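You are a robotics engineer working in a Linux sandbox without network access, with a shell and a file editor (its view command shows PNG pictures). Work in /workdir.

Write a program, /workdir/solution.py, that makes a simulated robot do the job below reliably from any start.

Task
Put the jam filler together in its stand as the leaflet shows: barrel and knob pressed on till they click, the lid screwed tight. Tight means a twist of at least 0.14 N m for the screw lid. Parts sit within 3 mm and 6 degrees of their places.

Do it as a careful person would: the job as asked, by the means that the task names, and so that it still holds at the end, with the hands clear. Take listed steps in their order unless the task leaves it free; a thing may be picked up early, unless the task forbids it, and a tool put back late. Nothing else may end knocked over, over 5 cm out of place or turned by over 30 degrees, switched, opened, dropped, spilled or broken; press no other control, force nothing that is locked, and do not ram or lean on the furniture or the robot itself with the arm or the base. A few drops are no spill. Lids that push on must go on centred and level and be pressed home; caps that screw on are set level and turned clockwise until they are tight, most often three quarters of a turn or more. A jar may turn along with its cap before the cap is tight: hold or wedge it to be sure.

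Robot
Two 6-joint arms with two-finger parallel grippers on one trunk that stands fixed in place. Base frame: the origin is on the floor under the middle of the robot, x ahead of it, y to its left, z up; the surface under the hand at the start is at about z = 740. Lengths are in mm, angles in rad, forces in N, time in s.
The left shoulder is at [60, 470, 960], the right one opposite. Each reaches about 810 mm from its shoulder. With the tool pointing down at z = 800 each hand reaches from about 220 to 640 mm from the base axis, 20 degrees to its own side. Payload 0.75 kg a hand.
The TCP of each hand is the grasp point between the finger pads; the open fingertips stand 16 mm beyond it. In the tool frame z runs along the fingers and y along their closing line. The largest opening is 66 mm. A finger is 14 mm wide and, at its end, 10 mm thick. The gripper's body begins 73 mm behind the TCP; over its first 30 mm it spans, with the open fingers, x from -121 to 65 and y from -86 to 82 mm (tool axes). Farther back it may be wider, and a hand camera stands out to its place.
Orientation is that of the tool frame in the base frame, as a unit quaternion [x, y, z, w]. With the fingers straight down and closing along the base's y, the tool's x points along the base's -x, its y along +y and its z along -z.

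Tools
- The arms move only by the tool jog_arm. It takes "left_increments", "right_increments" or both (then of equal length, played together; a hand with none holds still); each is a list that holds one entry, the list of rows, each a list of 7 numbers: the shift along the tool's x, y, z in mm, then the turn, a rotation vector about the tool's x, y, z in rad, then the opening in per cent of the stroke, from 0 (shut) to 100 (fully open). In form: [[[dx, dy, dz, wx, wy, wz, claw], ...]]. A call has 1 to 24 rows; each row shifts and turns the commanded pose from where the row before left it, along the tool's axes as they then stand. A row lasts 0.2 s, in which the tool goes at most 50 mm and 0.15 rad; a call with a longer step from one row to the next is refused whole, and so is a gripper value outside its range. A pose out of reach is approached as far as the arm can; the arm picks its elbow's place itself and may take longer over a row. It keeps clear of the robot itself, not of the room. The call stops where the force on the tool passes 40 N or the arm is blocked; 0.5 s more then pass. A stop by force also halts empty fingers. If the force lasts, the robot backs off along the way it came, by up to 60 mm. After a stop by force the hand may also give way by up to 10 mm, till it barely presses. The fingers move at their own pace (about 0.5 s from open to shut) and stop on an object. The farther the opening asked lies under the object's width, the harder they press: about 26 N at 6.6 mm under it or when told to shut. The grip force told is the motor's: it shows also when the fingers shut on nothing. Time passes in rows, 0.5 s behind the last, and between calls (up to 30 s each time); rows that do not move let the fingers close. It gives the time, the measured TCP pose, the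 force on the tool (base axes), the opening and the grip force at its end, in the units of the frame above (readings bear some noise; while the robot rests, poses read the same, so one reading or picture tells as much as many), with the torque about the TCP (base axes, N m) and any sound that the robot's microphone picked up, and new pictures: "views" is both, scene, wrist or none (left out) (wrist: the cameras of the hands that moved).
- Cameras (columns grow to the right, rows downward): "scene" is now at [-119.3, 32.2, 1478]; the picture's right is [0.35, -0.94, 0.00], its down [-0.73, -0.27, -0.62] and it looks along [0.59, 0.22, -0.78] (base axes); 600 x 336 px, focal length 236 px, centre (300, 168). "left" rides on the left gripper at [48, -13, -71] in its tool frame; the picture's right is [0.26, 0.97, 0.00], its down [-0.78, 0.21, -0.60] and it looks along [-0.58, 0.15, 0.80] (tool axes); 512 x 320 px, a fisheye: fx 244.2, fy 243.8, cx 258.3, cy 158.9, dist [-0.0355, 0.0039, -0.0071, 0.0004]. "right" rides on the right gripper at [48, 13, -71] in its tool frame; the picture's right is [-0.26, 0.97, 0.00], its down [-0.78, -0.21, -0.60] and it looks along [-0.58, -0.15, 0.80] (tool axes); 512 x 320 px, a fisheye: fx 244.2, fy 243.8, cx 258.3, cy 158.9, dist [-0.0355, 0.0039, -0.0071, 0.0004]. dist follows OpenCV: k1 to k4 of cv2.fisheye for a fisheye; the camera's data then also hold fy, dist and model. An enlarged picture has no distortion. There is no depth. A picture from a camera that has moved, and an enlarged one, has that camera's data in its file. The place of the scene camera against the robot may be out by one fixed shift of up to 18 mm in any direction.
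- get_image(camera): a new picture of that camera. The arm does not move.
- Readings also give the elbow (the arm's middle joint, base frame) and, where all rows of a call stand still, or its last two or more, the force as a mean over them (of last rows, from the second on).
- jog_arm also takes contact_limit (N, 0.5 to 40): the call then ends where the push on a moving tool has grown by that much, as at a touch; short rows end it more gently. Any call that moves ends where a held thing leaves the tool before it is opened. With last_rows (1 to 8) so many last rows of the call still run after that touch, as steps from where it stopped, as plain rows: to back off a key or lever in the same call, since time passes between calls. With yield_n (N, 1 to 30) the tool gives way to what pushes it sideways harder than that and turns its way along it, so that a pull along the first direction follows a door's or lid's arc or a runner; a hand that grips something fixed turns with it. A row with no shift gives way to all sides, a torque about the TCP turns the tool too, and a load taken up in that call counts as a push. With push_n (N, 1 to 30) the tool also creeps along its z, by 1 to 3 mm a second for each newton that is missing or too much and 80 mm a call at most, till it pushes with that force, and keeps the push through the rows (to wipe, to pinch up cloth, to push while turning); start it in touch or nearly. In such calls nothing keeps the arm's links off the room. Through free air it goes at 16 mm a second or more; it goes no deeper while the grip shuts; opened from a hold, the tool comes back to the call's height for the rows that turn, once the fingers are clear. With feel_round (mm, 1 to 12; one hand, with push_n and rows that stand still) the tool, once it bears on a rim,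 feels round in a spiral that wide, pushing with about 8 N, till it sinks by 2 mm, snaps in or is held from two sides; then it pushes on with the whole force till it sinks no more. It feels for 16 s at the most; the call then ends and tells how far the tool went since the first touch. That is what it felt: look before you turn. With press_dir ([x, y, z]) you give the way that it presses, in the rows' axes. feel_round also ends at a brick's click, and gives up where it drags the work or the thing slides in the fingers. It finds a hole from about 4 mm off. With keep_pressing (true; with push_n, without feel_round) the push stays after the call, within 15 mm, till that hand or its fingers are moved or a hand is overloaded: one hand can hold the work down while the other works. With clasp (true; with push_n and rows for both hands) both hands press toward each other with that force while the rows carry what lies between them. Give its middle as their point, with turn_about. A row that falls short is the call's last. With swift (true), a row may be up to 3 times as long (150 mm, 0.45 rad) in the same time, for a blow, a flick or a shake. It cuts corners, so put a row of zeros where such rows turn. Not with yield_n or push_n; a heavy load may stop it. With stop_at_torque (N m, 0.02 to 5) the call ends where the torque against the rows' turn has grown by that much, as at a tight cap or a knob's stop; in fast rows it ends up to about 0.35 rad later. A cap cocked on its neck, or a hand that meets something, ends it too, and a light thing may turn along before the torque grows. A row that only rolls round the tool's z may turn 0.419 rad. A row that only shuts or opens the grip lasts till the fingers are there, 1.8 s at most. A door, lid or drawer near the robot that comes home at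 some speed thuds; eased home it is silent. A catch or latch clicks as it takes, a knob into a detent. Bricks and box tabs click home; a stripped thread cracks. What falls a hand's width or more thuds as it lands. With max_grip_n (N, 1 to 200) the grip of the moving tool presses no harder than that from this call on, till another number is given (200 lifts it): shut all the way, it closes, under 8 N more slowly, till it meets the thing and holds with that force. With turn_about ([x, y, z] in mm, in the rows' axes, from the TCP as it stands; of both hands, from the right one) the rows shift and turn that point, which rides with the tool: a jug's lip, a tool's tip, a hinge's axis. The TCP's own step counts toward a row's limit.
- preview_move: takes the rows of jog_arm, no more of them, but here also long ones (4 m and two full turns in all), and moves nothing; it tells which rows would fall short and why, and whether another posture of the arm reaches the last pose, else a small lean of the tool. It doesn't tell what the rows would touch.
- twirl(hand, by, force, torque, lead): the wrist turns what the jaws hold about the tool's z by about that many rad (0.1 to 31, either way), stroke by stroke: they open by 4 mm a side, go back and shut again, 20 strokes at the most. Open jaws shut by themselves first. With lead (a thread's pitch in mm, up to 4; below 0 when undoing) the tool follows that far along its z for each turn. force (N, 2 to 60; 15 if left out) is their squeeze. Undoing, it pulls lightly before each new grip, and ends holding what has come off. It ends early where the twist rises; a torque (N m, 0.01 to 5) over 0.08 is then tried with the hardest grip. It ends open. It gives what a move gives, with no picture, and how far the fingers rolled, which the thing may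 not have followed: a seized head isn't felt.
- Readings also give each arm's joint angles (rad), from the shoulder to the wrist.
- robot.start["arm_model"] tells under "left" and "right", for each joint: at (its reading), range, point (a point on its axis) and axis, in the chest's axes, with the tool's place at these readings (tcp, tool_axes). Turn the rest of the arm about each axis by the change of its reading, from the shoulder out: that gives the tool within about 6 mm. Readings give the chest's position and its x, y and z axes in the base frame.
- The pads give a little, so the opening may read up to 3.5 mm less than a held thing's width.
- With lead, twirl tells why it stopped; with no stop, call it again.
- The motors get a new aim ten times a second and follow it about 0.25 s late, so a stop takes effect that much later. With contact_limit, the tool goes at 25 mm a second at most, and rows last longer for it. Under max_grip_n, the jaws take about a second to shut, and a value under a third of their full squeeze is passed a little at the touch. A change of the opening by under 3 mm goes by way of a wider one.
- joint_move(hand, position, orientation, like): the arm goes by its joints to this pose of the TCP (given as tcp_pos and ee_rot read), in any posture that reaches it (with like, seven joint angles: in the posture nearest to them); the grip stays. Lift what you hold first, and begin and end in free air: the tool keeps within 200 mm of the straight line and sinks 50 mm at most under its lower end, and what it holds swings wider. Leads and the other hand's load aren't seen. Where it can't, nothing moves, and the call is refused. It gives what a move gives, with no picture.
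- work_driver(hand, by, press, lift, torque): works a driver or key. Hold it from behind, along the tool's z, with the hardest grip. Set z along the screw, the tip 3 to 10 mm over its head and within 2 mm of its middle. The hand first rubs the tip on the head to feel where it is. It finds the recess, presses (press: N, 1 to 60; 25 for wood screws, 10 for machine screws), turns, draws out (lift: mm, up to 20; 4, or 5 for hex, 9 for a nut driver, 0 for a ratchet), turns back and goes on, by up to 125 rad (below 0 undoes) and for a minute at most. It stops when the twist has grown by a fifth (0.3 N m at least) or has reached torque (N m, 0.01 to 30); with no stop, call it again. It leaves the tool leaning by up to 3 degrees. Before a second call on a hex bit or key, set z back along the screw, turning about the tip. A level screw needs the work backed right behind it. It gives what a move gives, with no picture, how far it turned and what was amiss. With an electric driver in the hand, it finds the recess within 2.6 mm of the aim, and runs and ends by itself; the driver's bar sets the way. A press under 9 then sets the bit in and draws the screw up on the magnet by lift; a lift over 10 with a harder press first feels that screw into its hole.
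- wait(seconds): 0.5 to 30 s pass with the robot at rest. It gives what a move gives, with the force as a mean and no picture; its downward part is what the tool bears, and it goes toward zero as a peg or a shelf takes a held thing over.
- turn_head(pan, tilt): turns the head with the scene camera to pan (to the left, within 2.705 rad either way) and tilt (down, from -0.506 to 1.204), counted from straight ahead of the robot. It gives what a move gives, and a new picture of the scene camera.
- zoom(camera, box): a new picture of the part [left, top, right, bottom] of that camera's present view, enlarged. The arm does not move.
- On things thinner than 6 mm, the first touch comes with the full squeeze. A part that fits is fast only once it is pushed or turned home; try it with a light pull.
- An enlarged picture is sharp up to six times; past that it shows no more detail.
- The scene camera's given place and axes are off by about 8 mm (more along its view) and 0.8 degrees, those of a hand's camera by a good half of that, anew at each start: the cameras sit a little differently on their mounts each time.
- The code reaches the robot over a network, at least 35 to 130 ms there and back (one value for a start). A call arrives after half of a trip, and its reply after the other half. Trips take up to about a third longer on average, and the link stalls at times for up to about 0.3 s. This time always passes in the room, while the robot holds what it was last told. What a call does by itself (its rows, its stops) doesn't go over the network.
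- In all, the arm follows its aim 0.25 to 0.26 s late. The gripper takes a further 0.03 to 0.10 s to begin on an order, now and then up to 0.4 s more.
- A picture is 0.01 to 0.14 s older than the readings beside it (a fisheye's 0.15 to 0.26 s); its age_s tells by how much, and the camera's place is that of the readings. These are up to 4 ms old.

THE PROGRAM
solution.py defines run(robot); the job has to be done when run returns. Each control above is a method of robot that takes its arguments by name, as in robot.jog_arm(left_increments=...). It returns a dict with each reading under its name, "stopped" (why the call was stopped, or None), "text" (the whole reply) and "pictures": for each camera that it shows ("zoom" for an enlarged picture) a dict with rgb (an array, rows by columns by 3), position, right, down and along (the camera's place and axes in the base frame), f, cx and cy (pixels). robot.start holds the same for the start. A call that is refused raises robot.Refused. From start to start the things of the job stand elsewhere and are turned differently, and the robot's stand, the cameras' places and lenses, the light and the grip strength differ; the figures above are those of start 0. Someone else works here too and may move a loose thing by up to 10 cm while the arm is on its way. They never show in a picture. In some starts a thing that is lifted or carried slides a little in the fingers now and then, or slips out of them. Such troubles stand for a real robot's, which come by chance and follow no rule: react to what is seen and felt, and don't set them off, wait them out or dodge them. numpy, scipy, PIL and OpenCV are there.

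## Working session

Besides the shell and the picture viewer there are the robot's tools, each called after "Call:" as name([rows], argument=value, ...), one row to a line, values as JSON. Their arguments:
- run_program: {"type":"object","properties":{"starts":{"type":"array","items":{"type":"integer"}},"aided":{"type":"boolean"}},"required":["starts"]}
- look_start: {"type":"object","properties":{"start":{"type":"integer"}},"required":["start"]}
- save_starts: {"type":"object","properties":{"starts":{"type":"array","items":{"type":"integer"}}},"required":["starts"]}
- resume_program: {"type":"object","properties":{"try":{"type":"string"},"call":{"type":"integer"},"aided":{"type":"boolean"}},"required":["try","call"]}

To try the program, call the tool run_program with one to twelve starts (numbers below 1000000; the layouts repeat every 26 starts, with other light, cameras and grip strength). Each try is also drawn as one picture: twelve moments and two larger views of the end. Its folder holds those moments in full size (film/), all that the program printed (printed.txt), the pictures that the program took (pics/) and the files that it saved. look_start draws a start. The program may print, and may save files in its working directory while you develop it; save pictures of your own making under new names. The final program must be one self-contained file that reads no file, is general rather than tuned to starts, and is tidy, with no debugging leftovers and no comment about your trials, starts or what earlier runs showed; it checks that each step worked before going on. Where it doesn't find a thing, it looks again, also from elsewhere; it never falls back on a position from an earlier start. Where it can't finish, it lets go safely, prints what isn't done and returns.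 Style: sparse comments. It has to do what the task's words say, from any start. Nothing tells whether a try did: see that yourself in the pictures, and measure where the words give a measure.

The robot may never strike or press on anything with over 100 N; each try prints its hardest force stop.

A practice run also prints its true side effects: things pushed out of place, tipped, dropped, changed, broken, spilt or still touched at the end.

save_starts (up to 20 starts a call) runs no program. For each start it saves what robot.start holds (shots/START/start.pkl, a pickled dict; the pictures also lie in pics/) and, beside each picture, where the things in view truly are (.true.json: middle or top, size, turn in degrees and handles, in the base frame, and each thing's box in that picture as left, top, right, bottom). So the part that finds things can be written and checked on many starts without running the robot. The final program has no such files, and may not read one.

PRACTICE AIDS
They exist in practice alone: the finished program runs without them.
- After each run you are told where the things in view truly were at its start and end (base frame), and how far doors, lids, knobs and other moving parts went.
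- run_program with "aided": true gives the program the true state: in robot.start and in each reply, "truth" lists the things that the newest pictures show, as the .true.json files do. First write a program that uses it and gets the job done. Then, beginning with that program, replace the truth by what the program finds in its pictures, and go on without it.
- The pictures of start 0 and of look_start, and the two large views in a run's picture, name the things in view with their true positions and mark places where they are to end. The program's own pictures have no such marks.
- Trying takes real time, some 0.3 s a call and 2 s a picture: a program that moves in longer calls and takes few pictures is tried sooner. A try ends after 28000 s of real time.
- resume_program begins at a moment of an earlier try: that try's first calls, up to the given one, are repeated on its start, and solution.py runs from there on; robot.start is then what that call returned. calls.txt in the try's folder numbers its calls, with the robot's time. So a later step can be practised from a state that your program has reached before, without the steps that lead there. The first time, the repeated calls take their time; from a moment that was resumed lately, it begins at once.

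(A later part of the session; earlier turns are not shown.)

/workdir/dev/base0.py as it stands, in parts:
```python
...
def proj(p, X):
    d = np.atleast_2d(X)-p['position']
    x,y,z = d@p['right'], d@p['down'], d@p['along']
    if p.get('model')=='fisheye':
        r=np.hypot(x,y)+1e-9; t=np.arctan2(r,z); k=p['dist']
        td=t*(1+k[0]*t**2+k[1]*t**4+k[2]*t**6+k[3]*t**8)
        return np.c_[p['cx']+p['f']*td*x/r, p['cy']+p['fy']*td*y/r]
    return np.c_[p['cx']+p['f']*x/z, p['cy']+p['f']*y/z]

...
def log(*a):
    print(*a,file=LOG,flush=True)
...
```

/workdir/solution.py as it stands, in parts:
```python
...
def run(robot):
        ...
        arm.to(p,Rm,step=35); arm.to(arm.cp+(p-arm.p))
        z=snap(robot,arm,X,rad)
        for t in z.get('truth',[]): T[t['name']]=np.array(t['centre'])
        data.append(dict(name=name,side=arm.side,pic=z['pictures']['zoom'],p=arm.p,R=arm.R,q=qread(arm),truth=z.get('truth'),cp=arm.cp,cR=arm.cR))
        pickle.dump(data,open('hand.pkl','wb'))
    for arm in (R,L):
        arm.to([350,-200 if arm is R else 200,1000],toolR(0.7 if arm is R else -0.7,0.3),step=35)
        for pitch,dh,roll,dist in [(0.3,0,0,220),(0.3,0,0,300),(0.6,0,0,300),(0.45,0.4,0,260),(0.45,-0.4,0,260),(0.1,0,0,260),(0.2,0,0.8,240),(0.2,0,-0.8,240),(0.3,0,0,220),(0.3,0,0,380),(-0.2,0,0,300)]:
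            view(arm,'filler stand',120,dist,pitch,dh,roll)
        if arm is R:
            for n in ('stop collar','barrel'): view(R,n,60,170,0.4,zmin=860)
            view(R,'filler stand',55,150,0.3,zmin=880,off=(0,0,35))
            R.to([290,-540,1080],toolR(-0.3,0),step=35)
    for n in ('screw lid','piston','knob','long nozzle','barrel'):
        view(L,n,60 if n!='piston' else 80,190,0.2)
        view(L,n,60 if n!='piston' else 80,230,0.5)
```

View /tmp/a.png

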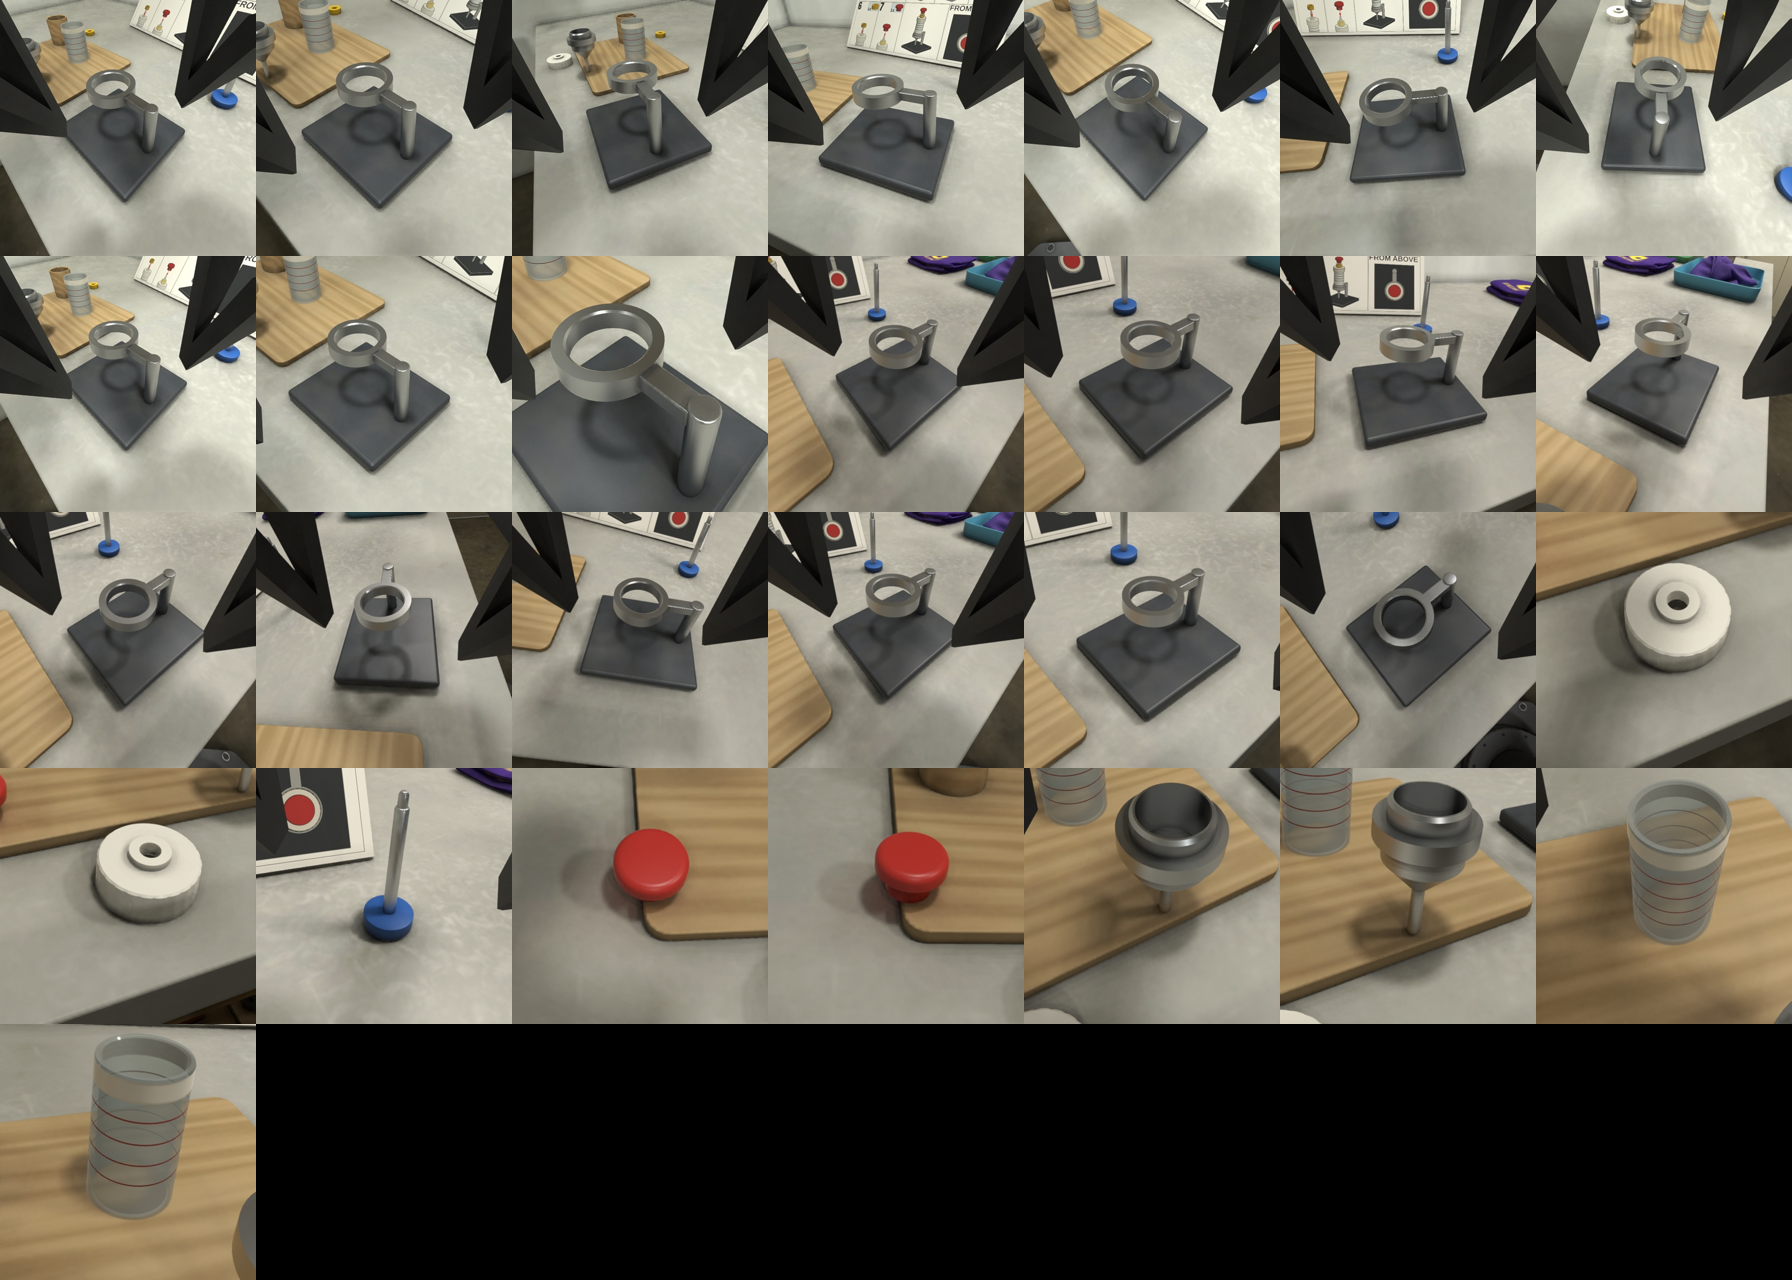

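```bash
cd /workdir; mkdir -p src; cat > src/10_geometry.py <<'E'
"""Assembles the jam filler: nozzle, barrel, piston, lid, collar and knob, in the leaflet's order.

The head camera maps the counter. Each grasp and each fit is then steered by the hand's own
camera, which matches the known shapes against the edges in enlarged pictures.
Lengths are in mm, angles in rad; a pose is a 4x4 matrix.
"""
import cv2
import numpy as np
from scipy.spatial.transform import Rotation

TABLE = 740.0
X, Y, Z = np.eye(3)
deg = np.radians


# ---------------------------------------------------------------- geometry

def unit(v):
    return v / (np.linalg.norm(v, axis=-1, keepdims=True) + 1e-12)


def norm(v):
    return float(np.linalg.norm(v))


def angle(a, b):
    return float(np.arccos(np.clip(unit(a) @ unit(b), -1, 1)))


def bearing(a):
    return np.array([np.cos(a), np.sin(a), 0.0])


def rot(v):
    return cv2.Rodrigues(np.asarray(v, float))[0]


def rotvec(R):
    return Rotation.from_matrix(R[:3, :3]).as_rotvec()


def swing(a, b):
    """The shortest turn that takes direction a to direction b."""
    axis = np.cross(a, b)
    if norm(axis) < 1e-9:
        axis = np.cross(a, X if abs(a[0]) < 0.9 else Y)
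    return rot(unit(axis) * angle(a, b))


def pose(p=(0, 0, 0), R=np.eye(3)):
    T = np.eye(4)
    T[:3, :3], T[:3, 3] = R, p
    return T


def inv(T):
    return pose(-T[:3, :3].T @ T[:3, 3], T[:3, :3].T)


def apply(T, points):
    return np.asarray(points, float) @ T[:3, :3].T + T[:3, 3]


def shifted(T, d):
    return pose(T[:3, 3] + d, T[:3, :3])


def turned(T, R, about):
    return pose(about + R @ (T[:3, 3] - about), R @ T[:3, :3])


def blend(A, B, s):
    return pose(A[:3, 3] + s * (B[:3, 3] - A[:3, 3]), A[:3, :3] @ rot(s * rotvec(inv(A) @ B)))


E
cat > src/20_shapes.py <<'E'
# ---------------------------------------------------------------- shapes

class Shape:
    def hides(self, points, eye):
        """Which of the points this shape hides from the eye (both in its own frame)."""
        rays = unit(eye - points)
        middle = ((self.centre - points) * rays).sum(1)
        miss = np.linalg.norm(points + middle[:, None] * rays - self.centre, axis=1)
        near = np.flatnonzero((miss < self.reach) & (middle > -self.reach))
        steps = middle[near, None] + np.arange(-self.reach, self.reach, max(0.7, self.reach / 60))
        probes = points[near, None] + steps[..., None] * rays[near, None]
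        hidden = np.zeros(len(points), bool)
        hidden[near] = (self.holds(probes) & (steps > 0.8)).any(1)
        return hidden


class Lathe(Shape):
    """A body of revolution about z. Profile rows: radius, height, whether the corner shows."""

    def __init__(self, profile, bands=(), lines=()):
        self.profile = np.array(profile, float)
        self.bands, self.lines = bands, lines
        r, z = self.profile[:, 0], self.profile[:, 1]
        self.radius, self.height = r.max(), z.max()
        self.centre = Z * (z.min() + z.max()) / 2
        self.reach = np.hypot(r, z - self.centre[2]).max()
        side = np.roll(self.profile[:, :2], -1, 0) - self.profile[:, :2]
        self.normals = unit(side[:, ::-1] * [1, -1])
        section = np.zeros((int(self.height * 8) + 4, int(self.radius * 8) + 4), np.uint8)
        cv2.fillPoly(section, [np.round(self.profile[:, :2] * 8 + [0, 1]).astype(np.int32)], 1)
        self.section = cv2.erode(section, np.ones((5, 5), np.uint8)) > 0

    def holds(self, p):
        rows = np.clip(p[..., 2] * 8 + 1.5, 0, self.section.shape[0] - 1).astype(int)
        columns = np.minimum(np.hypot(p[..., 0], p[..., 1]) * 8 + 0.5, self.section.shape[1] - 1).astype(int)
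        return self.section[rows, columns]

    def edges(self, eye, step):
        """Points, tangents and 'is a painted line' of what shows as an edge from the eye."""
        out = []
        far, towards = np.hypot(eye[0], eye[1]) + 1e-9, np.arctan2(eye[1], eye[0])

        def circle(r, z):
            a = towards + np.linspace(0, 2 * np.pi, max(8, int(2 * np.pi * r / step)), endpoint=False)
            radial = np.c_[np.cos(a), np.sin(a), 0 * a]
            return radial * r + Z * z, np.c_[-radial[:, 1], radial[:, 0], 0 * a], radial

        for i, (r, z, shows) in enumerate(self.profile):
            if r > 0:
                p, t, radial = circle(r, z)
                before, after = ((unit(eye - p) * (radial * n[0] + Z * n[1])).sum(1)
                                 for n in self.normals[[i - 1, i]])
                keep = (before * after < 0) | ((shows > 0) & (before > 0) & (after > 0))
                out.append((p[keep], t[keep], 0))
            r1, z1 = self.profile[(i + 1) % len(self.profile), :2]
            nr, nz = self.normals[i]
            if nr > 0.1 and abs(c := (r * nr + (z - eye[2]) * nz) / (nr * far)) < 1:
                count = max(1, round(np.hypot(r1 - r, z1 - z) / step))
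                s = (np.arange(count)[:, None] + 0.5) / count
                for radial in (bearing(towards + np.arccos(c)), bearing(towards - np.arccos(c))):
                    a, b = radial * r + Z * z, radial * r1 + Z * z1
                    out.append((a + s * (b - a), np.tile(unit(b - a), (count, 1)), 0))
        for kind, circles in enumerate((self.bands, self.lines)):
            for r, z in circles:
                p, t, radial = circle(r, z)
                keep = (unit(eye - p) * radial).sum(1) > 0.1
                out.append((p[keep], t[keep], kind))
        return (np.vstack([o[0] for o in out]), np.vstack([o[1] for o in out]),
                np.concatenate([np.full(len(o[0]), bool(o[2])) for o in out]))


class Slab(Shape):
    """A box with rounded edges; it shows by its contour."""

    def __init__(self, size, fillet, corner=0.0):
        self.half, self.fillet, self.corner = np.array(size) / 2, fillet, corner
        self.centre, self.reach = np.zeros(3), norm(self.half)

    def holds(self, p):
        return np.linalg.norm(np.maximum(abs(p) - self.half + self.fillet, 0), axis=-1) < self.fillet - 0.3

    def edges(self, eye, step):
        points, tangents = [], []
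        core = self.half - self.fillet
        for i in range(3):
            span = core[i] - self.corner
            s = np.arange(-span + step / 2, span, step)[:, None]
            for signs in ((1, 1), (1, -1), (-1, 1), (-1, -1)):
                outward = np.insert(signs, i, 0)
                along = np.eye(3)[i]
                n = unit(np.cross(along, eye - core * outward))
                n *= np.sign(n @ outward)
                if (n * outward).min() >= 0:
                    points.append(core * outward + n * self.fillet + s * along)
                    tangents.append(np.tile(along, (len(s), 1)))
        points = np.vstack(points)
        return points, np.vstack(tangents), np.zeros(len(points), bool)


class Group(Shape):
    """Shapes fixed to each other, as (shape, pose) pairs."""

    def __init__(self, members, centre):
        self.members, self.centre = members, np.array(centre, float)
        self.reach = max(norm(apply(T, s.centre) - self.centre) + s.reach for s, T in members)

    def hides(self, points, eye):
        return np.any([s.hides(apply(inv(T), points), apply(inv(T), eye)) for s, T in self.members], 0)

    def edges(self, eye, step):
        found = [(s.edges(apply(inv(T), eye), step), T) for s, T in self.members]
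        return (np.vstack([apply(T, e[0]) for e, T in found]),
                np.vstack([e[1] @ T[:3, :3].T for e, T in found]),
                np.concatenate([e[2] for e, _ in found]))


E
cat > src/25_models.py <<'E'
NOZZLE = Lathe([(0, 0, 0), (3.5, 0, 1), (3.5, 33, 1), (22, 54, 1), (22, 64, 0), (26, 64, 1), (26, 72, 1),
                (19.6, 72, 0), (19.6, 80, 1), (18, 82, 1), (16, 82, 1), (16, 56, 0), (0, 56, 0)])
BARREL = Lathe([(20, 0, 0), (22.5, 0, 1), (22.5, 80, 1), (20, 80, 1)],
               bands=[(22.5, 68), (22.5, 78)], lines=[(22.5, z) for z in (16, 29, 42, 55)])
PISTON = Lathe([(0, 0, 0), (19.5, 0, 1), (19.5, 14, 1), (5, 14, 1), (5, 102, 1), (3.5, 103, 0), (3.5, 111, 0),
                (2, 113, 1), (0, 113, 0)])
LID = Lathe([(23.5, 0, 1), (27, 0, 1), (27, 17, 0), (26, 18, 1), (11, 18, 1), (11, 22, 1), (5.5, 22, 1),
             (5.5, 14, 1), (23.5, 14, 0)])
COLLAR = Lathe([(5.5, 0, 1), (14, 0, 1), (14, 12, 1), (7, 12, 1), (5.5, 10.5, 1)])
KNOB = Lathe([(3.7, 0, 1), (11, 0, 1), (11, 12, 0), (17, 12, 0), (19, 14, 0), (19, 20, 0), (18, 22, 0),
              (16, 23, 0), (0, 23, 0), (0, 12, 0), (3.7, 12, 0)])
RING = Lathe([(23, 0, 1), (29, 0, 1), (29, 12, 1), (23, 12, 1)])
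POST = Lathe([(0, 0, 0), (7.5, 0, 0), (7.5, 74, 0), (6.5, 75, 1), (0, 75, 0)])
STAND = Group([(RING, pose((0, 0, 70))), (POST, pose((0, 62, 10))),
               (Slab((120, 135, 10), 3), pose((0, 12, 5))), (Slab((12, 30, 10), 1.5), pose((0, 43, 76)))], (0, 10, 40))
E
cat > src/30_view.py <<'E'
# ---------------------------------------------------------------- pictures

class View:
    """An undistorted picture with the pose of its camera."""

    def __init__(self, picture, camera=None):
        self.rgb = picture["rgb"].astype(np.float32)
        self.f, self.middle = picture["f"], np.array([picture["cx"], picture["cy"]]) - 0.5
        self.camera = camera_pose(picture) if camera is None else camera
        self.eye = self.camera[:3, 3]
        self.size = np.array(self.rgb.shape[1::-1])
        self.log = np.log(self.rgb + 25)
        self.cache = {}

    def project(self, points):
        local = (points - self.eye) @ self.camera[:3, :3]
        return self.middle + self.f * local[..., :2] / np.maximum(local[..., 2:], 1)

    def ray(self, pixel):
        return unit(self.camera[:3, :3] @ np.append((pixel - self.middle) / self.f, 1))

    def scale(self, point):
        return self.f / max((point - self.eye) @ self.camera[:3, 2], 20)

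    def sample(self, image, pixels):
        pixels = pixels.astype(np.float32)
        return cv2.remap(image, pixels[..., 0], pixels[..., 1], cv2.INTER_LINEAR)

    def slopes(self, blur):
        """Colour gradient as a tensor (xx, xy, yy), and the curvature of the green channel likewise."""
        if blur not in self.cache:
            smooth = cv2.GaussianBlur(self.log, (0, 0), blur)
            gx, gy = (cv2.Sobel(smooth, cv2.CV_32F, i, 1 - i, scale=blur / 8) for i in (1, 0))
            green = smooth[..., 1]
            self.cache[blur] = (
                cv2.merge([(gx * gx).mean(2), (gx * gy).mean(2), (gy * gy).mean(2)]),
                cv2.merge([cv2.Sobel(green, cv2.CV_32F, 2 - i, i, scale=blur ** 2 / 4) for i in range(3)]))
        return self.cache[blur]

    def field(self, shrink):
        """Edge directions as doubled angles on a picture shrunk by that factor."""
        if ("field", shrink) not in self.cache:
            xx, xy, yy = cv2.split(self.slopes(1.0 if shrink < 4 else 1.5)[0])
            field = cv2.merge([xx - yy, 2 * xy]) / (xx + yy + FAINT ** 2)[..., None]
            field = cv2.GaussianBlur(field, (0, 0), 0.55 * shrink)
            field = cv2.resize(field, None, fx=1 / shrink, fy=1 / shrink, interpolation=cv2.INTER_LINEAR)
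            self.cache["field", shrink] = cv2.split(field)
        return self.cache["field", shrink]

    def outline(self, shape, T, step, others=(), margin=0):
        """The shape's visible edge points, with their pixels and normals in the picture."""
        eye = apply(inv(T), self.eye)
        points, tangents, lines = shape.edges(eye, step)
        keep = ~shape.hides(points, eye)
        points, tangents, lines = apply(T, points[keep]), tangents[keep] @ T[:3, :3].T, lines[keep]
        pixels = self.project(points)
        keep = ((pixels > 2 - margin) & (pixels < self.size - 3 + margin)).all(1)
        for other, at in others:
            keep &= ~other.hides(apply(inv(at), points), apply(inv(at), self.eye))
        normals = unit(self.project(points + 0.2 * tangents) - pixels)[:, ::-1] * [1, -1]
        return points[keep], pixels[keep], normals[keep], lines[keep]

    def sweep(self, shape, T, radius, shrink, others=()):
        """How well the outline matches at each shift of up to radius pixels; and the shifts."""
        step = max(2.0 * shrink / self.scale(apply(T, shape.centre)), shape.reach / 14)
        _, pixels, normals, _ = self.outline(shape, T, step, others, radius)
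        r = int(radius / shrink)
        score = np.zeros((2 * r + 1, 2 * r + 1), np.float32)
        if len(pixels) > 8:
            cells = np.round((pixels + 0.5) / shrink - 0.5).astype(int)
            low, size = cells.min(0) - r, np.ptp(cells, axis=0) + 2 * r + 1
            shift = np.float32([[1, 0, -low[0]], [0, 1, -low[1]]])
            nx, ny = normals.T
            for image, weights in zip(self.field(shrink), (nx * nx - ny * ny, 2 * nx * ny)):
                patch = cv2.warpAffine(image, shift, tuple(map(int, size)), flags=cv2.INTER_NEAREST)
                kernel = np.zeros(size[::-1] - 2 * r, np.float32)
                np.add.at(kernel, tuple((cells - low - r).T[::-1]), weights / len(cells))
                score += cv2.matchTemplate(patch, kernel, cv2.TM_CCORR)
        return score, np.arange(-r, r + 1) * shrink

    def nearest_edges(self, pixels, normals, lines, spread, blur):
        """For each outline point: the offset of the likeliest edge along its normal, and a weight."""
        span = int(2.5 * spread) + 2
        offsets = np.arange(-span, span + 1.0)
        probes = pixels[:, None] + offsets[None, :, None] * normals[:, None]
        nx, ny = normals.T
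        across = np.c_[nx * nx, 2 * nx * ny, ny * ny][:, None]
        tensor, curvature = (self.sample(image, probes) for image in self.slopes(blur))
        power = (tensor * across).sum(2)
        strength = np.sqrt(np.maximum(power - 4 * (tensor[..., 0] + tensor[..., 2] - power), 0))
        strength[lines] = np.maximum((curvature * across).sum(2)[lines], 0)
        left, here, right = strength[:, :-2], strength[:, 1:-1], strength[:, 2:]
        peak = (here > left) & (here >= right)
        where = offsets[1:-1] + np.where(peak, 0.5 * (right - left) / (2 * here - left - right + 1e-9 + ~peak), 0)
        weight = peak * here ** 2 / (here ** 2 + FAINT ** 2) * np.exp(-0.5 * (where / spread) ** 2)
        best = (weight * here ** 0.3).argmax(1)
        rows = np.arange(len(best))
        return where[rows, best], weight[rows, best]

    def fit(self, shape, T, others=(), spread=1.5, slack=(20.0, 0.1), prior=None):
        """Draws the outline onto the edges. Gives the pose and the share of the outline that was met.

        spread is the first search width (mm); slack is how far place and turn may be off the prior.
        """
        prior = T if prior is None else prior
        scale = self.scale(apply(T, shape.centre))
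        blur = 1.0 if scale < 4.5 else 1.5
        final = 0.9 * blur
        stiffness = 1 / np.concatenate([np.broadcast_to(s, 3) for s in slack]) ** 2
        quality = 0.0
        for width in np.r_[np.geomspace(max(spread * scale, final), final, 8), final, final]:
            points, pixels, normals, lines = self.outline(shape, T, max(1.3, shape.reach / 35), others)
            if len(points) < 12:
                return T, 0.0
            offset, weight = self.nearest_edges(pixels, normals, lines, width, blur)
            quality = weight.mean()
            centre = apply(T, shape.centre)
            pull = np.stack([((self.project(points + 0.1 * e) - pixels) * normals).sum(1) / 0.1 for e in np.eye(3)], 1)
            J = np.c_[pull, np.cross(points - centre, pull)]
            W = weight / (1.5 * width) ** 2
            off = np.r_[apply(prior, shape.centre) - centre, rotvec(prior @ inv(T))]
            move = np.linalg.solve(J.T @ (J * W[:, None]) + np.diag(stiffness), J.T @ (W * offset) + stiffness * off)
            T = shifted(turned(T, rot(move[3:]), centre), move[:3])
        return T, quality

    def find(self, shape, T, radius, others=(), depths=(0,), tries=3, **options):
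        """Searches round a guessed pose, by up to radius mm across the view, then fits."""
        centre = apply(T, shape.centre)
        scale, distance = self.scale(centre), norm(centre - self.eye)
        shrink = max(2, round(scale * 1.0))
        peaks = []
        for depth in depths:
            at = shifted(T, unit(centre - self.eye) * depth)
            score, shifts = self.sweep(shape, at, radius * scale, shrink, others)
            for value, shift in summits(score, shifts, tries):
                ray = self.ray(self.project(centre) + shift)
                forward = self.camera[:3, 2]
                length = (distance + depth) * (unit(centre - self.eye) @ forward) / (ray @ forward)
                peaks.append((value, shifted(T, self.eye + ray * length - centre)))
        peaks.sort(key=lambda peak: -peak[0])
        return max((self.fit(shape, at, others, prior=T, **options) for _, at in peaks[:tries]), key=lambda r: r[1])


def camera_pose(picture):
    R = np.array([picture["right"], picture["down"], picture["along"]]).T
    return pose(picture["position"], Rotation.from_matrix(R).as_matrix())


def summits(score, shifts, count):
    rows, columns = np.nonzero(score >= cv2.dilate(score, np.ones((5, 5), np.uint8)))
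    order = np.argsort(-score[rows, columns])[:count]
    return [(score[rows[i], columns[i]], shifts[[columns[i], rows[i]]]) for i in order]


FAINT = 0.012


E
cat > dev/lib.py <<'E'
import glob,pickle,json,sys,time
from PIL import Image
for _f in sorted(glob.glob('/workdir/src/*.py')): exec(compile(open(_f).read(),_f,'exec'))
np.set_printoptions(precision=2,suppress=True,linewidth=170)
def loadpic(f):
    p={k:(np.array(v) if isinstance(v,list) else v) for k,v in json.load(open(f.replace('.png','.json'))).items()}
    p['rgb']=np.array(Image.open(f).convert('RGB')); return p
def draw(v,items,k=1,text=None,others=(),flip=False):
    im=cv2.resize(v.rgb.astype(np.uint8),None,fx=k,fy=k,interpolation=cv2.INTER_CUBIC)
    for s,T in items:
        P,px,n,l=v.outline(s,T,max(1.3,s.reach/35),others)
        if len(P)==0: continue
        o,w=v.nearest_edges(px,n,l,1.2,1.0)
        for p,ww in zip(px,w): cv2.circle(im,tuple(np.round(((p+0.5)*k-0.5)*16).astype(int)),14,(0,255,0) if ww>0.3 else (255,0,255),-1,cv2.LINE_AA,4)
    if flip: im=np.ascontiguousarray(im[::-1,::-1])
    if text: cv2.putText(im,text,(3,14),0,0.5,(255,255,0),1,cv2.LINE_AA)
    return im
def sheet(ims,nc,out='/tmp/a.png',size=None):
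    if size: ims=[cv2.resize(i,(size,int(size*i.shape[0]/i.shape[1])),interpolation=cv2.INTER_AREA) for i in ims]
    h=max(i.shape[0] for i in ims); w=max(i.shape[1] for i in ims); nr=(len(ims)+nc-1)//nc
    W=np.zeros((h*nr,w*nc,3),np.uint8)
    for k,i in enumerate(ims): W[h*(k//nc):h*(k//nc)+i.shape[0],w*(k%nc):w*(k%nc)+i.shape[1]]=i
    Image.fromarray(W).save(out)
E
cat > dev/t1.py <<'E'
exec(open('/workdir/dev/lib.py').read())
S={'filler stand':STAND,'long nozzle':NOZZLE,'barrel':BARREL,'piston':PISTON,'screw lid':LID,'stop collar':COLLAR,'knob':KNOB}
res=[];ims=[]
for run in ('010_start15','010_start28'):
    D=pickle.load(open(f'runs/{run}/hand.pkl','rb'))
    st=pickle.load(open('shots/%d/start.pkl'%(int(run.split('start')[1])%26),'rb'))
    TR={}
    for c in ('scene','left','right'):
        for t in json.load(open('shots/%d/pics/000_%s.true.json'%(int(run.split('start')[1])%26,c)))['things']: TR[t['name']]=t
    for d in D:
        t=TR[d['name']]; s=S[d['name']]; v=View(d['pic'])
        R=rot(Z*deg(t['yaw'])); T=pose([*t['centre'][:2],t['foot_top_z'][0]],R)
        if s is STAND: T=T@pose((0,-12,0))
        t0=time.time(); F,q=v.find(s,T,35,depths=(-12,0,12))
        res.append(dict(name=d['name'],run=run,T=T,F=F,d=d,q=q))
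        ims.append(draw(v,[(s,F)],text='%.2f %.1fs'%(q,time.time()-t0),flip=True))
pickle.dump(res,open('/tmp/res.pkl','wb'))
sheet([ims[i] for i in (0,9,13,20,22,24,25,26,27)]+[im for im,r in zip(ims,res) if r['name']=='stop collar'][:1]+ims[-2:],4)
print([round(r['q'],2) for r in res])
E
python3 dev/t1.py
```

```text
[np.float64(0.54), np.float64(0.58), np.float64(0.61), np.float64(0.54), np.float64(0.59), np.float64(0.54), np.float64(0.67), np.float64(0.54), np.float64(0.49), np.float64(0.5), np.float64(0.52), np.float64(0.54), np.float64(0.47), np.float64(0.64), np.float64(0.53), np.float64(0.49), np.float64(0.5), np.float64(0.55), np.float64(0.54), np.float64(0.6), np.float64(0.73), np.float64(0.73), np.float64(0.74), np.float64(0.91), np.float64(0.77), np.float64(0.53), np.float64(0.31), np.float64(0.34), np.float64(0.29), np.float64(0.48), np.float64(0.48), np.float64(0.46), np.float64(0.46), np.float64(0.48), np.float64(0.53), np.float64(0.49), np.float64(0.48), np.float64(0.57), np.float64(0.49), np.float64(0.8), np.float64(0.33), np.float64(0.41), np.float64(0.37), np.float64(0.34), np.float64(0.35), np.float64(0.39), np.float64(0.35), np.float64(0.41), np.float64(0.38), np.float64(0.37), np.float64(0.38), np.float64(0.64), np.float64(0.72), np.float64(0.76), np.float64(0.37), np.float64(0.36), np.float64(0.89), np.float64(0.77), np.float64(0.33), np.float64(0.34), np.float64(0.38), np.float64(0.27)]
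```

View /tmp/a.png

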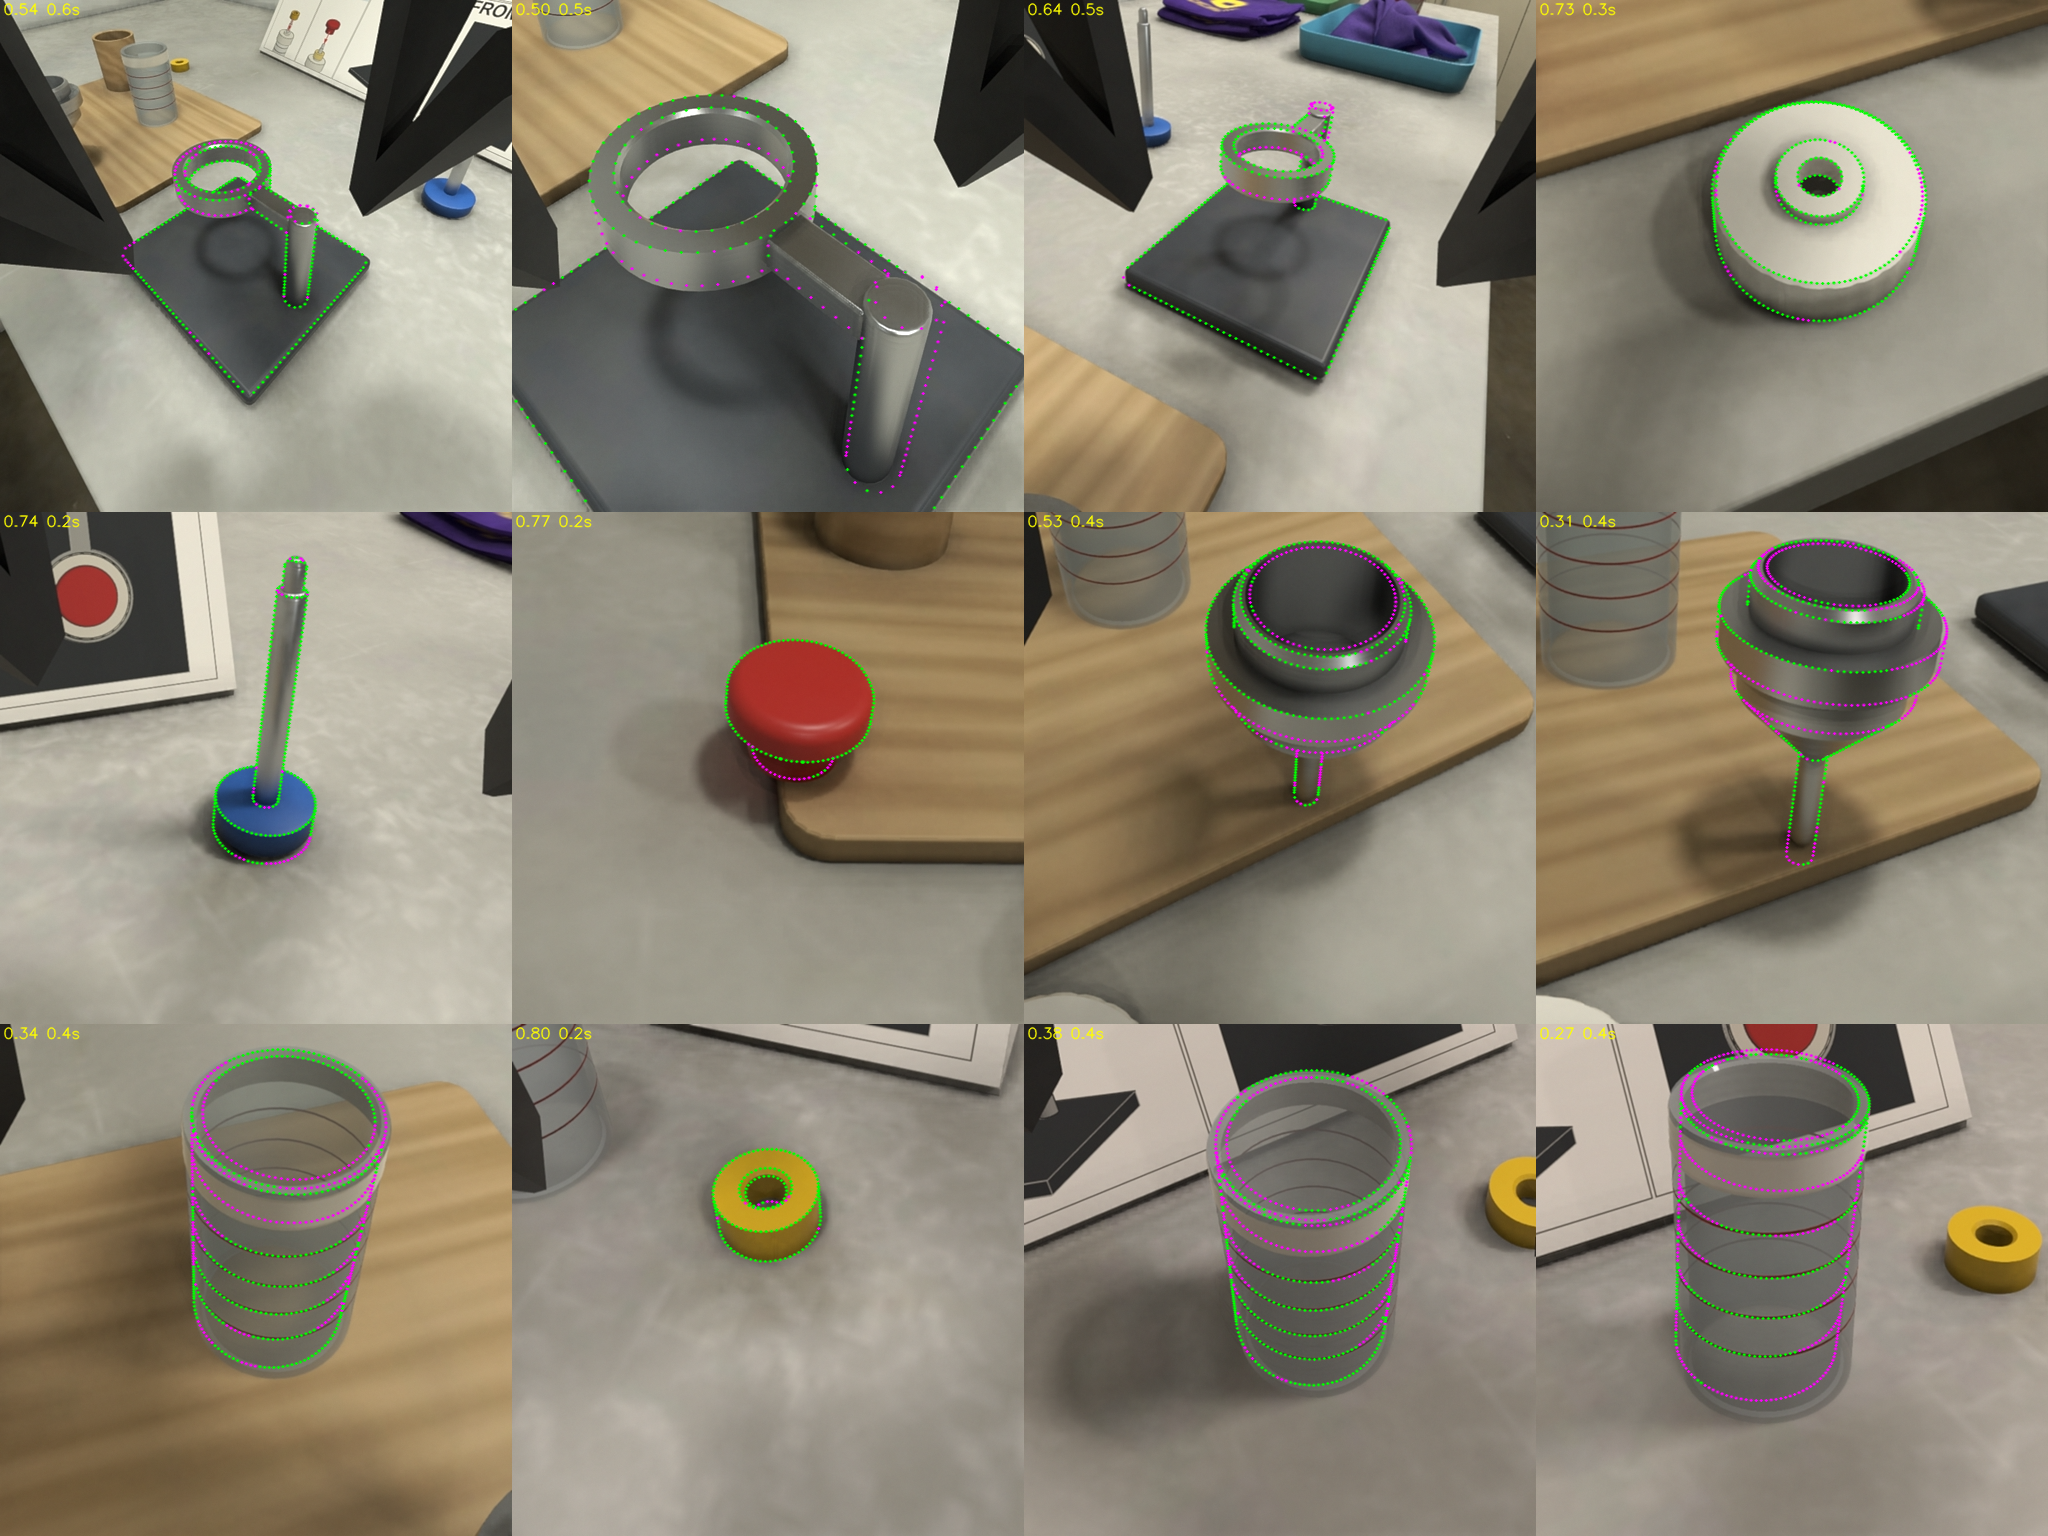

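```bash
cd /workdir; python3 - <<'E'
exec(open('/workdir/dev/lib.py').read())
res=pickle.load(open('/tmp/res.pkl','rb'))
def crop(i,box):
    im=res[i]['d']['pic']['rgb'][::-1,::-1]; x0,y0,x1,y1=box
    c=im[y0:y1,x0:x1].astype(float); c=np.clip((c-30)*1.6,0,255).astype(np.uint8)
    return cv2.resize(c,None,fx=2.2,fy=2.2,interpolation=cv2.INTER_CUBIC)
sheet([crop(26,(160,10,440,400)),crop(27,(150,10,430,400)),crop(-1,(100,10,380,410))],3)
E
```

```text
(no output)
```

View /tmp/a.png

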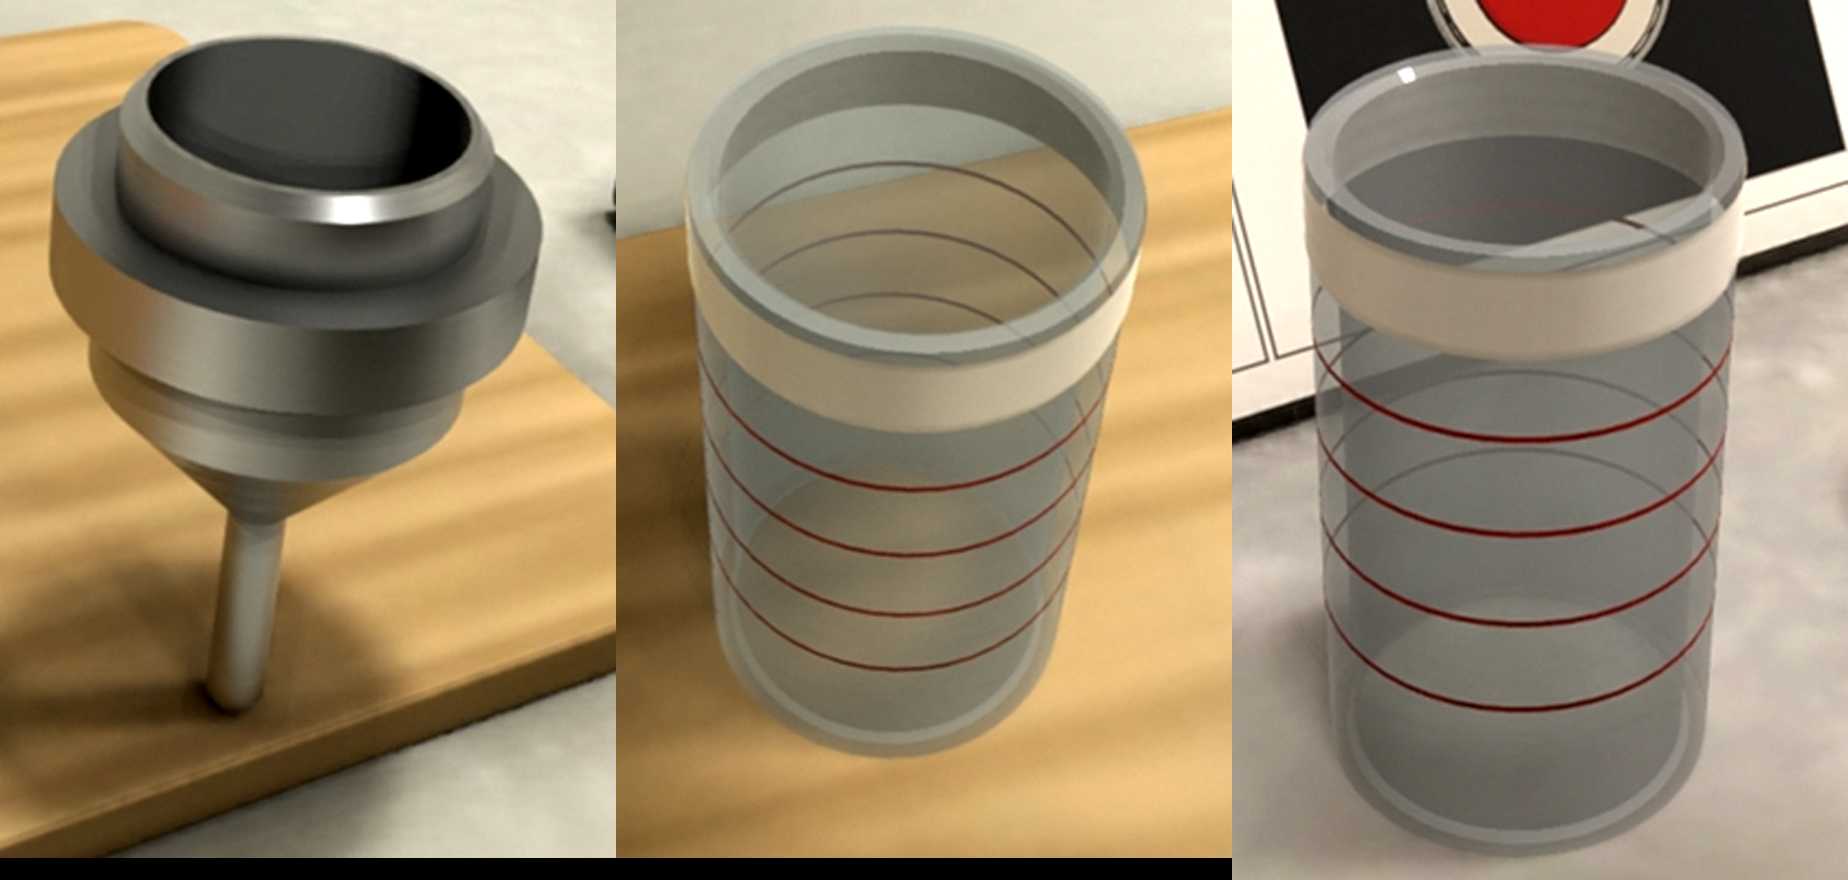

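```bash
cd /workdir; cat > dev/calib.py <<'E'
exec(open('/workdir/dev/lib.py').read())
from scipy.spatial import cKDTree
M={
'long nozzle':(dict(rt=3.5,zt=30,rc=4.5,rb=22,zb=52,zf=62,zg=72,rs=19.6,zs=80,rr=17.6,ri=16.6),
 lambda p:Lathe([(0,0,0),(p['rt']-1,0,0),(p['rt'],1,0),(p['rt'],p['zt'],0),(p['rc'],p['zt'],1),(p['rb'],p['zb'],1),(p['rb'],p['zf'],0),(26,p['zf'],1),(26,p['zg'],1),(p['rs'],p['zg'],0),(p['rs'],p['zs'],1),(p['rr'],82,0),(p['ri'],82,1),(p['ri'],56,0),(0,56,0)])),
'barrel':(dict(ro=22.7,ri=20,rc=21.5,zc=78,b0=69,b1=79,l0=22,dl=12,rl=22.8),
 lambda p:Lathe([(p['ri'],2,0),(p['rc'],0,0),(p['ro'],0,1),(p['ro'],p['b0'],0),(23,p['b0']+.1,1),(23,80,1),(p['rc'],80,0),(p['ri'],p['zc'],1)],lines=[(p['rl'],p['l0']+i*p['dl']) for i in range(4)])),
'piston':(dict(rh=19.5,zh=13,rr=5,zr=102,rt=3.5,zt=111,r0=2,rb=18,zb=1.5),
 lambda p:Lathe([(0,0,0),(p['rb'],0,1),(p['rh'],p['zb'],0),(p['rh'],p['zh'],1),(p['rr'],p['zh'],1),(p['rr'],p['zr']-1,0),(p['rr']-1,p['zr'],0),(p['rt'],p['zr'],0),(p['rt'],p['zt'],0),(p['r0'],113,0),(0,113,0)])),
'screw lid':(dict(zt=18,rt=26,zs=17,rb=11,rh=5.5,zi=14),
 lambda p:Lathe([(23.5,0,1),(27,0,1),(27,p['zs'],0),(p['rt'],p['zt'],1),(p['rb'],p['zt'],0),(p['rb'],22,1),(p['rh'],22,1),(p['rh'],p['zi'],1),(23.5,p['zi'],0)])),
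'stop collar':(dict(rc=7,zc=10.5,rh=5.5,h=12),
 lambda p:Lathe([(p['rh'],1.5,0),(7,0,1),(14,0,1),(14,p['h'],1),(p['rc'],p['h'],1),(p['rh'],p['zc'],1)])),
'knob':(dict(rs=12,zs=12,z1=14,z2=19.5,f=3.5),
 lambda p:Lathe([(3.7,0,1),(p['rs'],0,1),(p['rs'],p['zs'],0),(17,p['zs'],0),(19,p['z1'],0),(19,p['z2'],0),(19-0.29*p['f'],23-0.29*(23-p['z2']),0),(19-p['f'],23,0),(0,23,0),(0,12,0),(3.7,12,0)])),
'filler stand':(dict(ri=22.6,ro=29,z0=68,z1=82,rp=7,py=60,by=12,bh=10,aw=12,az=76,ah=10,ph=85),
 lambda p:Group([(Lathe([(p['ri'],p['z0'],1),(p['ro'],p['z0'],1),(p['ro'],p['z1'],1),(p['ri'],p['z1'],1)]),pose()),
   (Lathe([(0,10,0),(p['rp'],10,0),(p['rp'],p['ph']-1,0),(p['rp']-1,p['ph'],1),(0,p['ph'],0)]),pose((0,p['py'],0))),
   (Slab((120,135,p['bh']),3),pose((0,p['by'],p['bh']/2))),(Slab((p['aw'],30,p['ah']),1.5),pose((0,42,p['az'])))],(0,10,40))),
}
def calib(name,items,its=8,sp=(1.2,.8,.6,.4,.3,.3,.25,.25)):
    p,mk=M[name]; p=dict(p); keys=list(p); K=len(keys)
    for it in range(its):
        s=mk(p); pert=[mk({**p,k:p[k]+0.15}) for k in keys]
        H=np.eye(K)/1.0**2; g=np.zeros(K)
        for r in items:
            v=r['v']; r['F'],r['q']=v.fit(s,r['F'],spread=sp[it],slack=(50,0.3))
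            T=r['F']; P,px,n,l=v.outline(s,T,1.3); sc=v.scale(T[:3,3]); wd=max(1.0,sp[it]*sc)
            o,w=v.nearest_edges(px,n,l,wd,1.0)
            pull=np.stack([((v.project(P+0.1*e)-px)*n).sum(1)/0.1 for e in np.eye(3)],1)
            Jp=np.c_[pull,np.cross(P-T[:3,3],pull)]
            eye=apply(inv(T),v.eye); Pl=apply(inv(T),P); Js=[]
            for s2 in pert:
                Q,t,_=s2.edges(eye,0.25); _,j=cKDTree(Q).query(Pl); d=Q[j]-Pl; d-=t[j]*(d*t[j]).sum(1)[:,None]
                d[np.linalg.norm(d,axis=1)>0.5]=0
                Js.append(((d@T[:3,:3].T)*pull).sum(1)/0.15)
            Js=np.array(Js).T; W=w/wd**2
            A=Jp.T@(Jp*W[:,None])+np.diag([1e-4]*3+[1]*3); B=Jp.T@(Js*W[:,None]); Ai=np.linalg.inv(A)
            H+=Js.T@(Js*W[:,None])-B.T@Ai@B; g+=Js.T@(W*o)-B.T@Ai@(Jp.T@(W*o))
        d=np.clip(np.linalg.solve(H,g)*1.4,-1.5,1.5)
        for k,x in zip(keys,d): p[k]+=x
    print(name,{k:round(float(x),2) for k,x in p.items()},np.round([r['q'] for r in items],2))
    return mk(p)
if __name__=='__main__':
    res=pickle.load(open('/tmp/res.pkl','rb')); ims=[]
    extra={'long nozzle':[('007_start2','006',(561,303,740))],'barrel':[('007_start2','019',(558,28,740))],'piston':[('007_start2','026',(317,232,740))],'screw lid':[('007_start2','026',(306,156,740))],'stop collar':[('007_start2','042',(556,-51,740)),('007_start2','019',(556,-51,740))],'knob':[('007_start2','049',(521,203,749))],'filler stand':[]}
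    for name in sys.argv[1:] or M:
        items=[r for r in res if r['name']==name]
        if name=='filler stand': items=items[::3]+[items[9]]
        for run,n,p in extra[name]: items.append(dict(d=dict(pic=loadpic(f'runs/{run}/pics/{n}_zoom.png')),T=pose(p)))
        s=M[name][1](M[name][0])
        for r in items:
            r['v']=View(r['d']['pic']); r['F'],r['q']=r['v'].find(s,r['T'],40,depths=(-20,-10,0,10,20),tries=4)
        s=calib(name,items)
        ims+=[draw(r['v'],[(s,r['F'])],text='%.2f'%r['q'],flip=True) for r in (items[0],items[-1])]
    sheet(ims,4,size=450)
E
python3 dev/calib.py
```

```text
long nozzle {'rt': 3.48, 'zt': 29.42, 'rc': 3.36, 'rb': 21.0, 'zb': 49.74, 'zf': 61.89, 'zg': 71.91, 'rs': 19.66, 'zs': 79.92, 'rr': 16.98, 'ri': 17.19} [0.7  0.82 0.8  0.75 0.52]
barrel {'ro': 23.02, 'ri': 20.05, 'rc': 20.97, 'zc': 78.93, 'b0': 67.88, 'b1': 78.57, 'l0': 22.31, 'dl': 12.02, 'rl': 23.08} [0.78 0.79 0.81 0.79 0.82 0.83]
piston {'rh': 19.29, 'zh': 13.57, 'rr': 4.86, 'zr': 102.37, 'rt': 3.31, 'zt': 110.95, 'r0': 2.29, 'rb': 15.89, 'zb': 0.68} [0.84 0.38 0.36 0.72]
screw lid {'zt': 17.12, 'rt': 26.93, 'zs': 15.79, 'rb': 10.99, 'rh': 5.56, 'zi': 14.02} [0.8  0.78 0.78 0.78 0.75]
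stop collar {'rc': 6.87, 'zc': 10.9, 'rh': 5.64, 'h': 12.06} [0.86 0.91 0.89]
knob {'rs': 11.89, 'zs': 14.23, 'z1': 14.52, 'z2': 20.11, 'f': 3.11} [0.87 0.9  0.88 0.92 0.88]
filler stand {'ri': 22.78, 'ro': 28.93, 'z0': 68.68, 'z1': 82.84, 'rp': 6.97, 'py': 60.19, 'by': 12.19, 'bh': 10.43, 'aw': 11.75, 'az': 75.57, 'ah': 10.66, 'ph': 82.91} [0.76 0.81 0.77 0.81 0.81 0.69 0.7  0.77 0.69 0.73 0.78 0.54 0.61 0.56 0.81]
```

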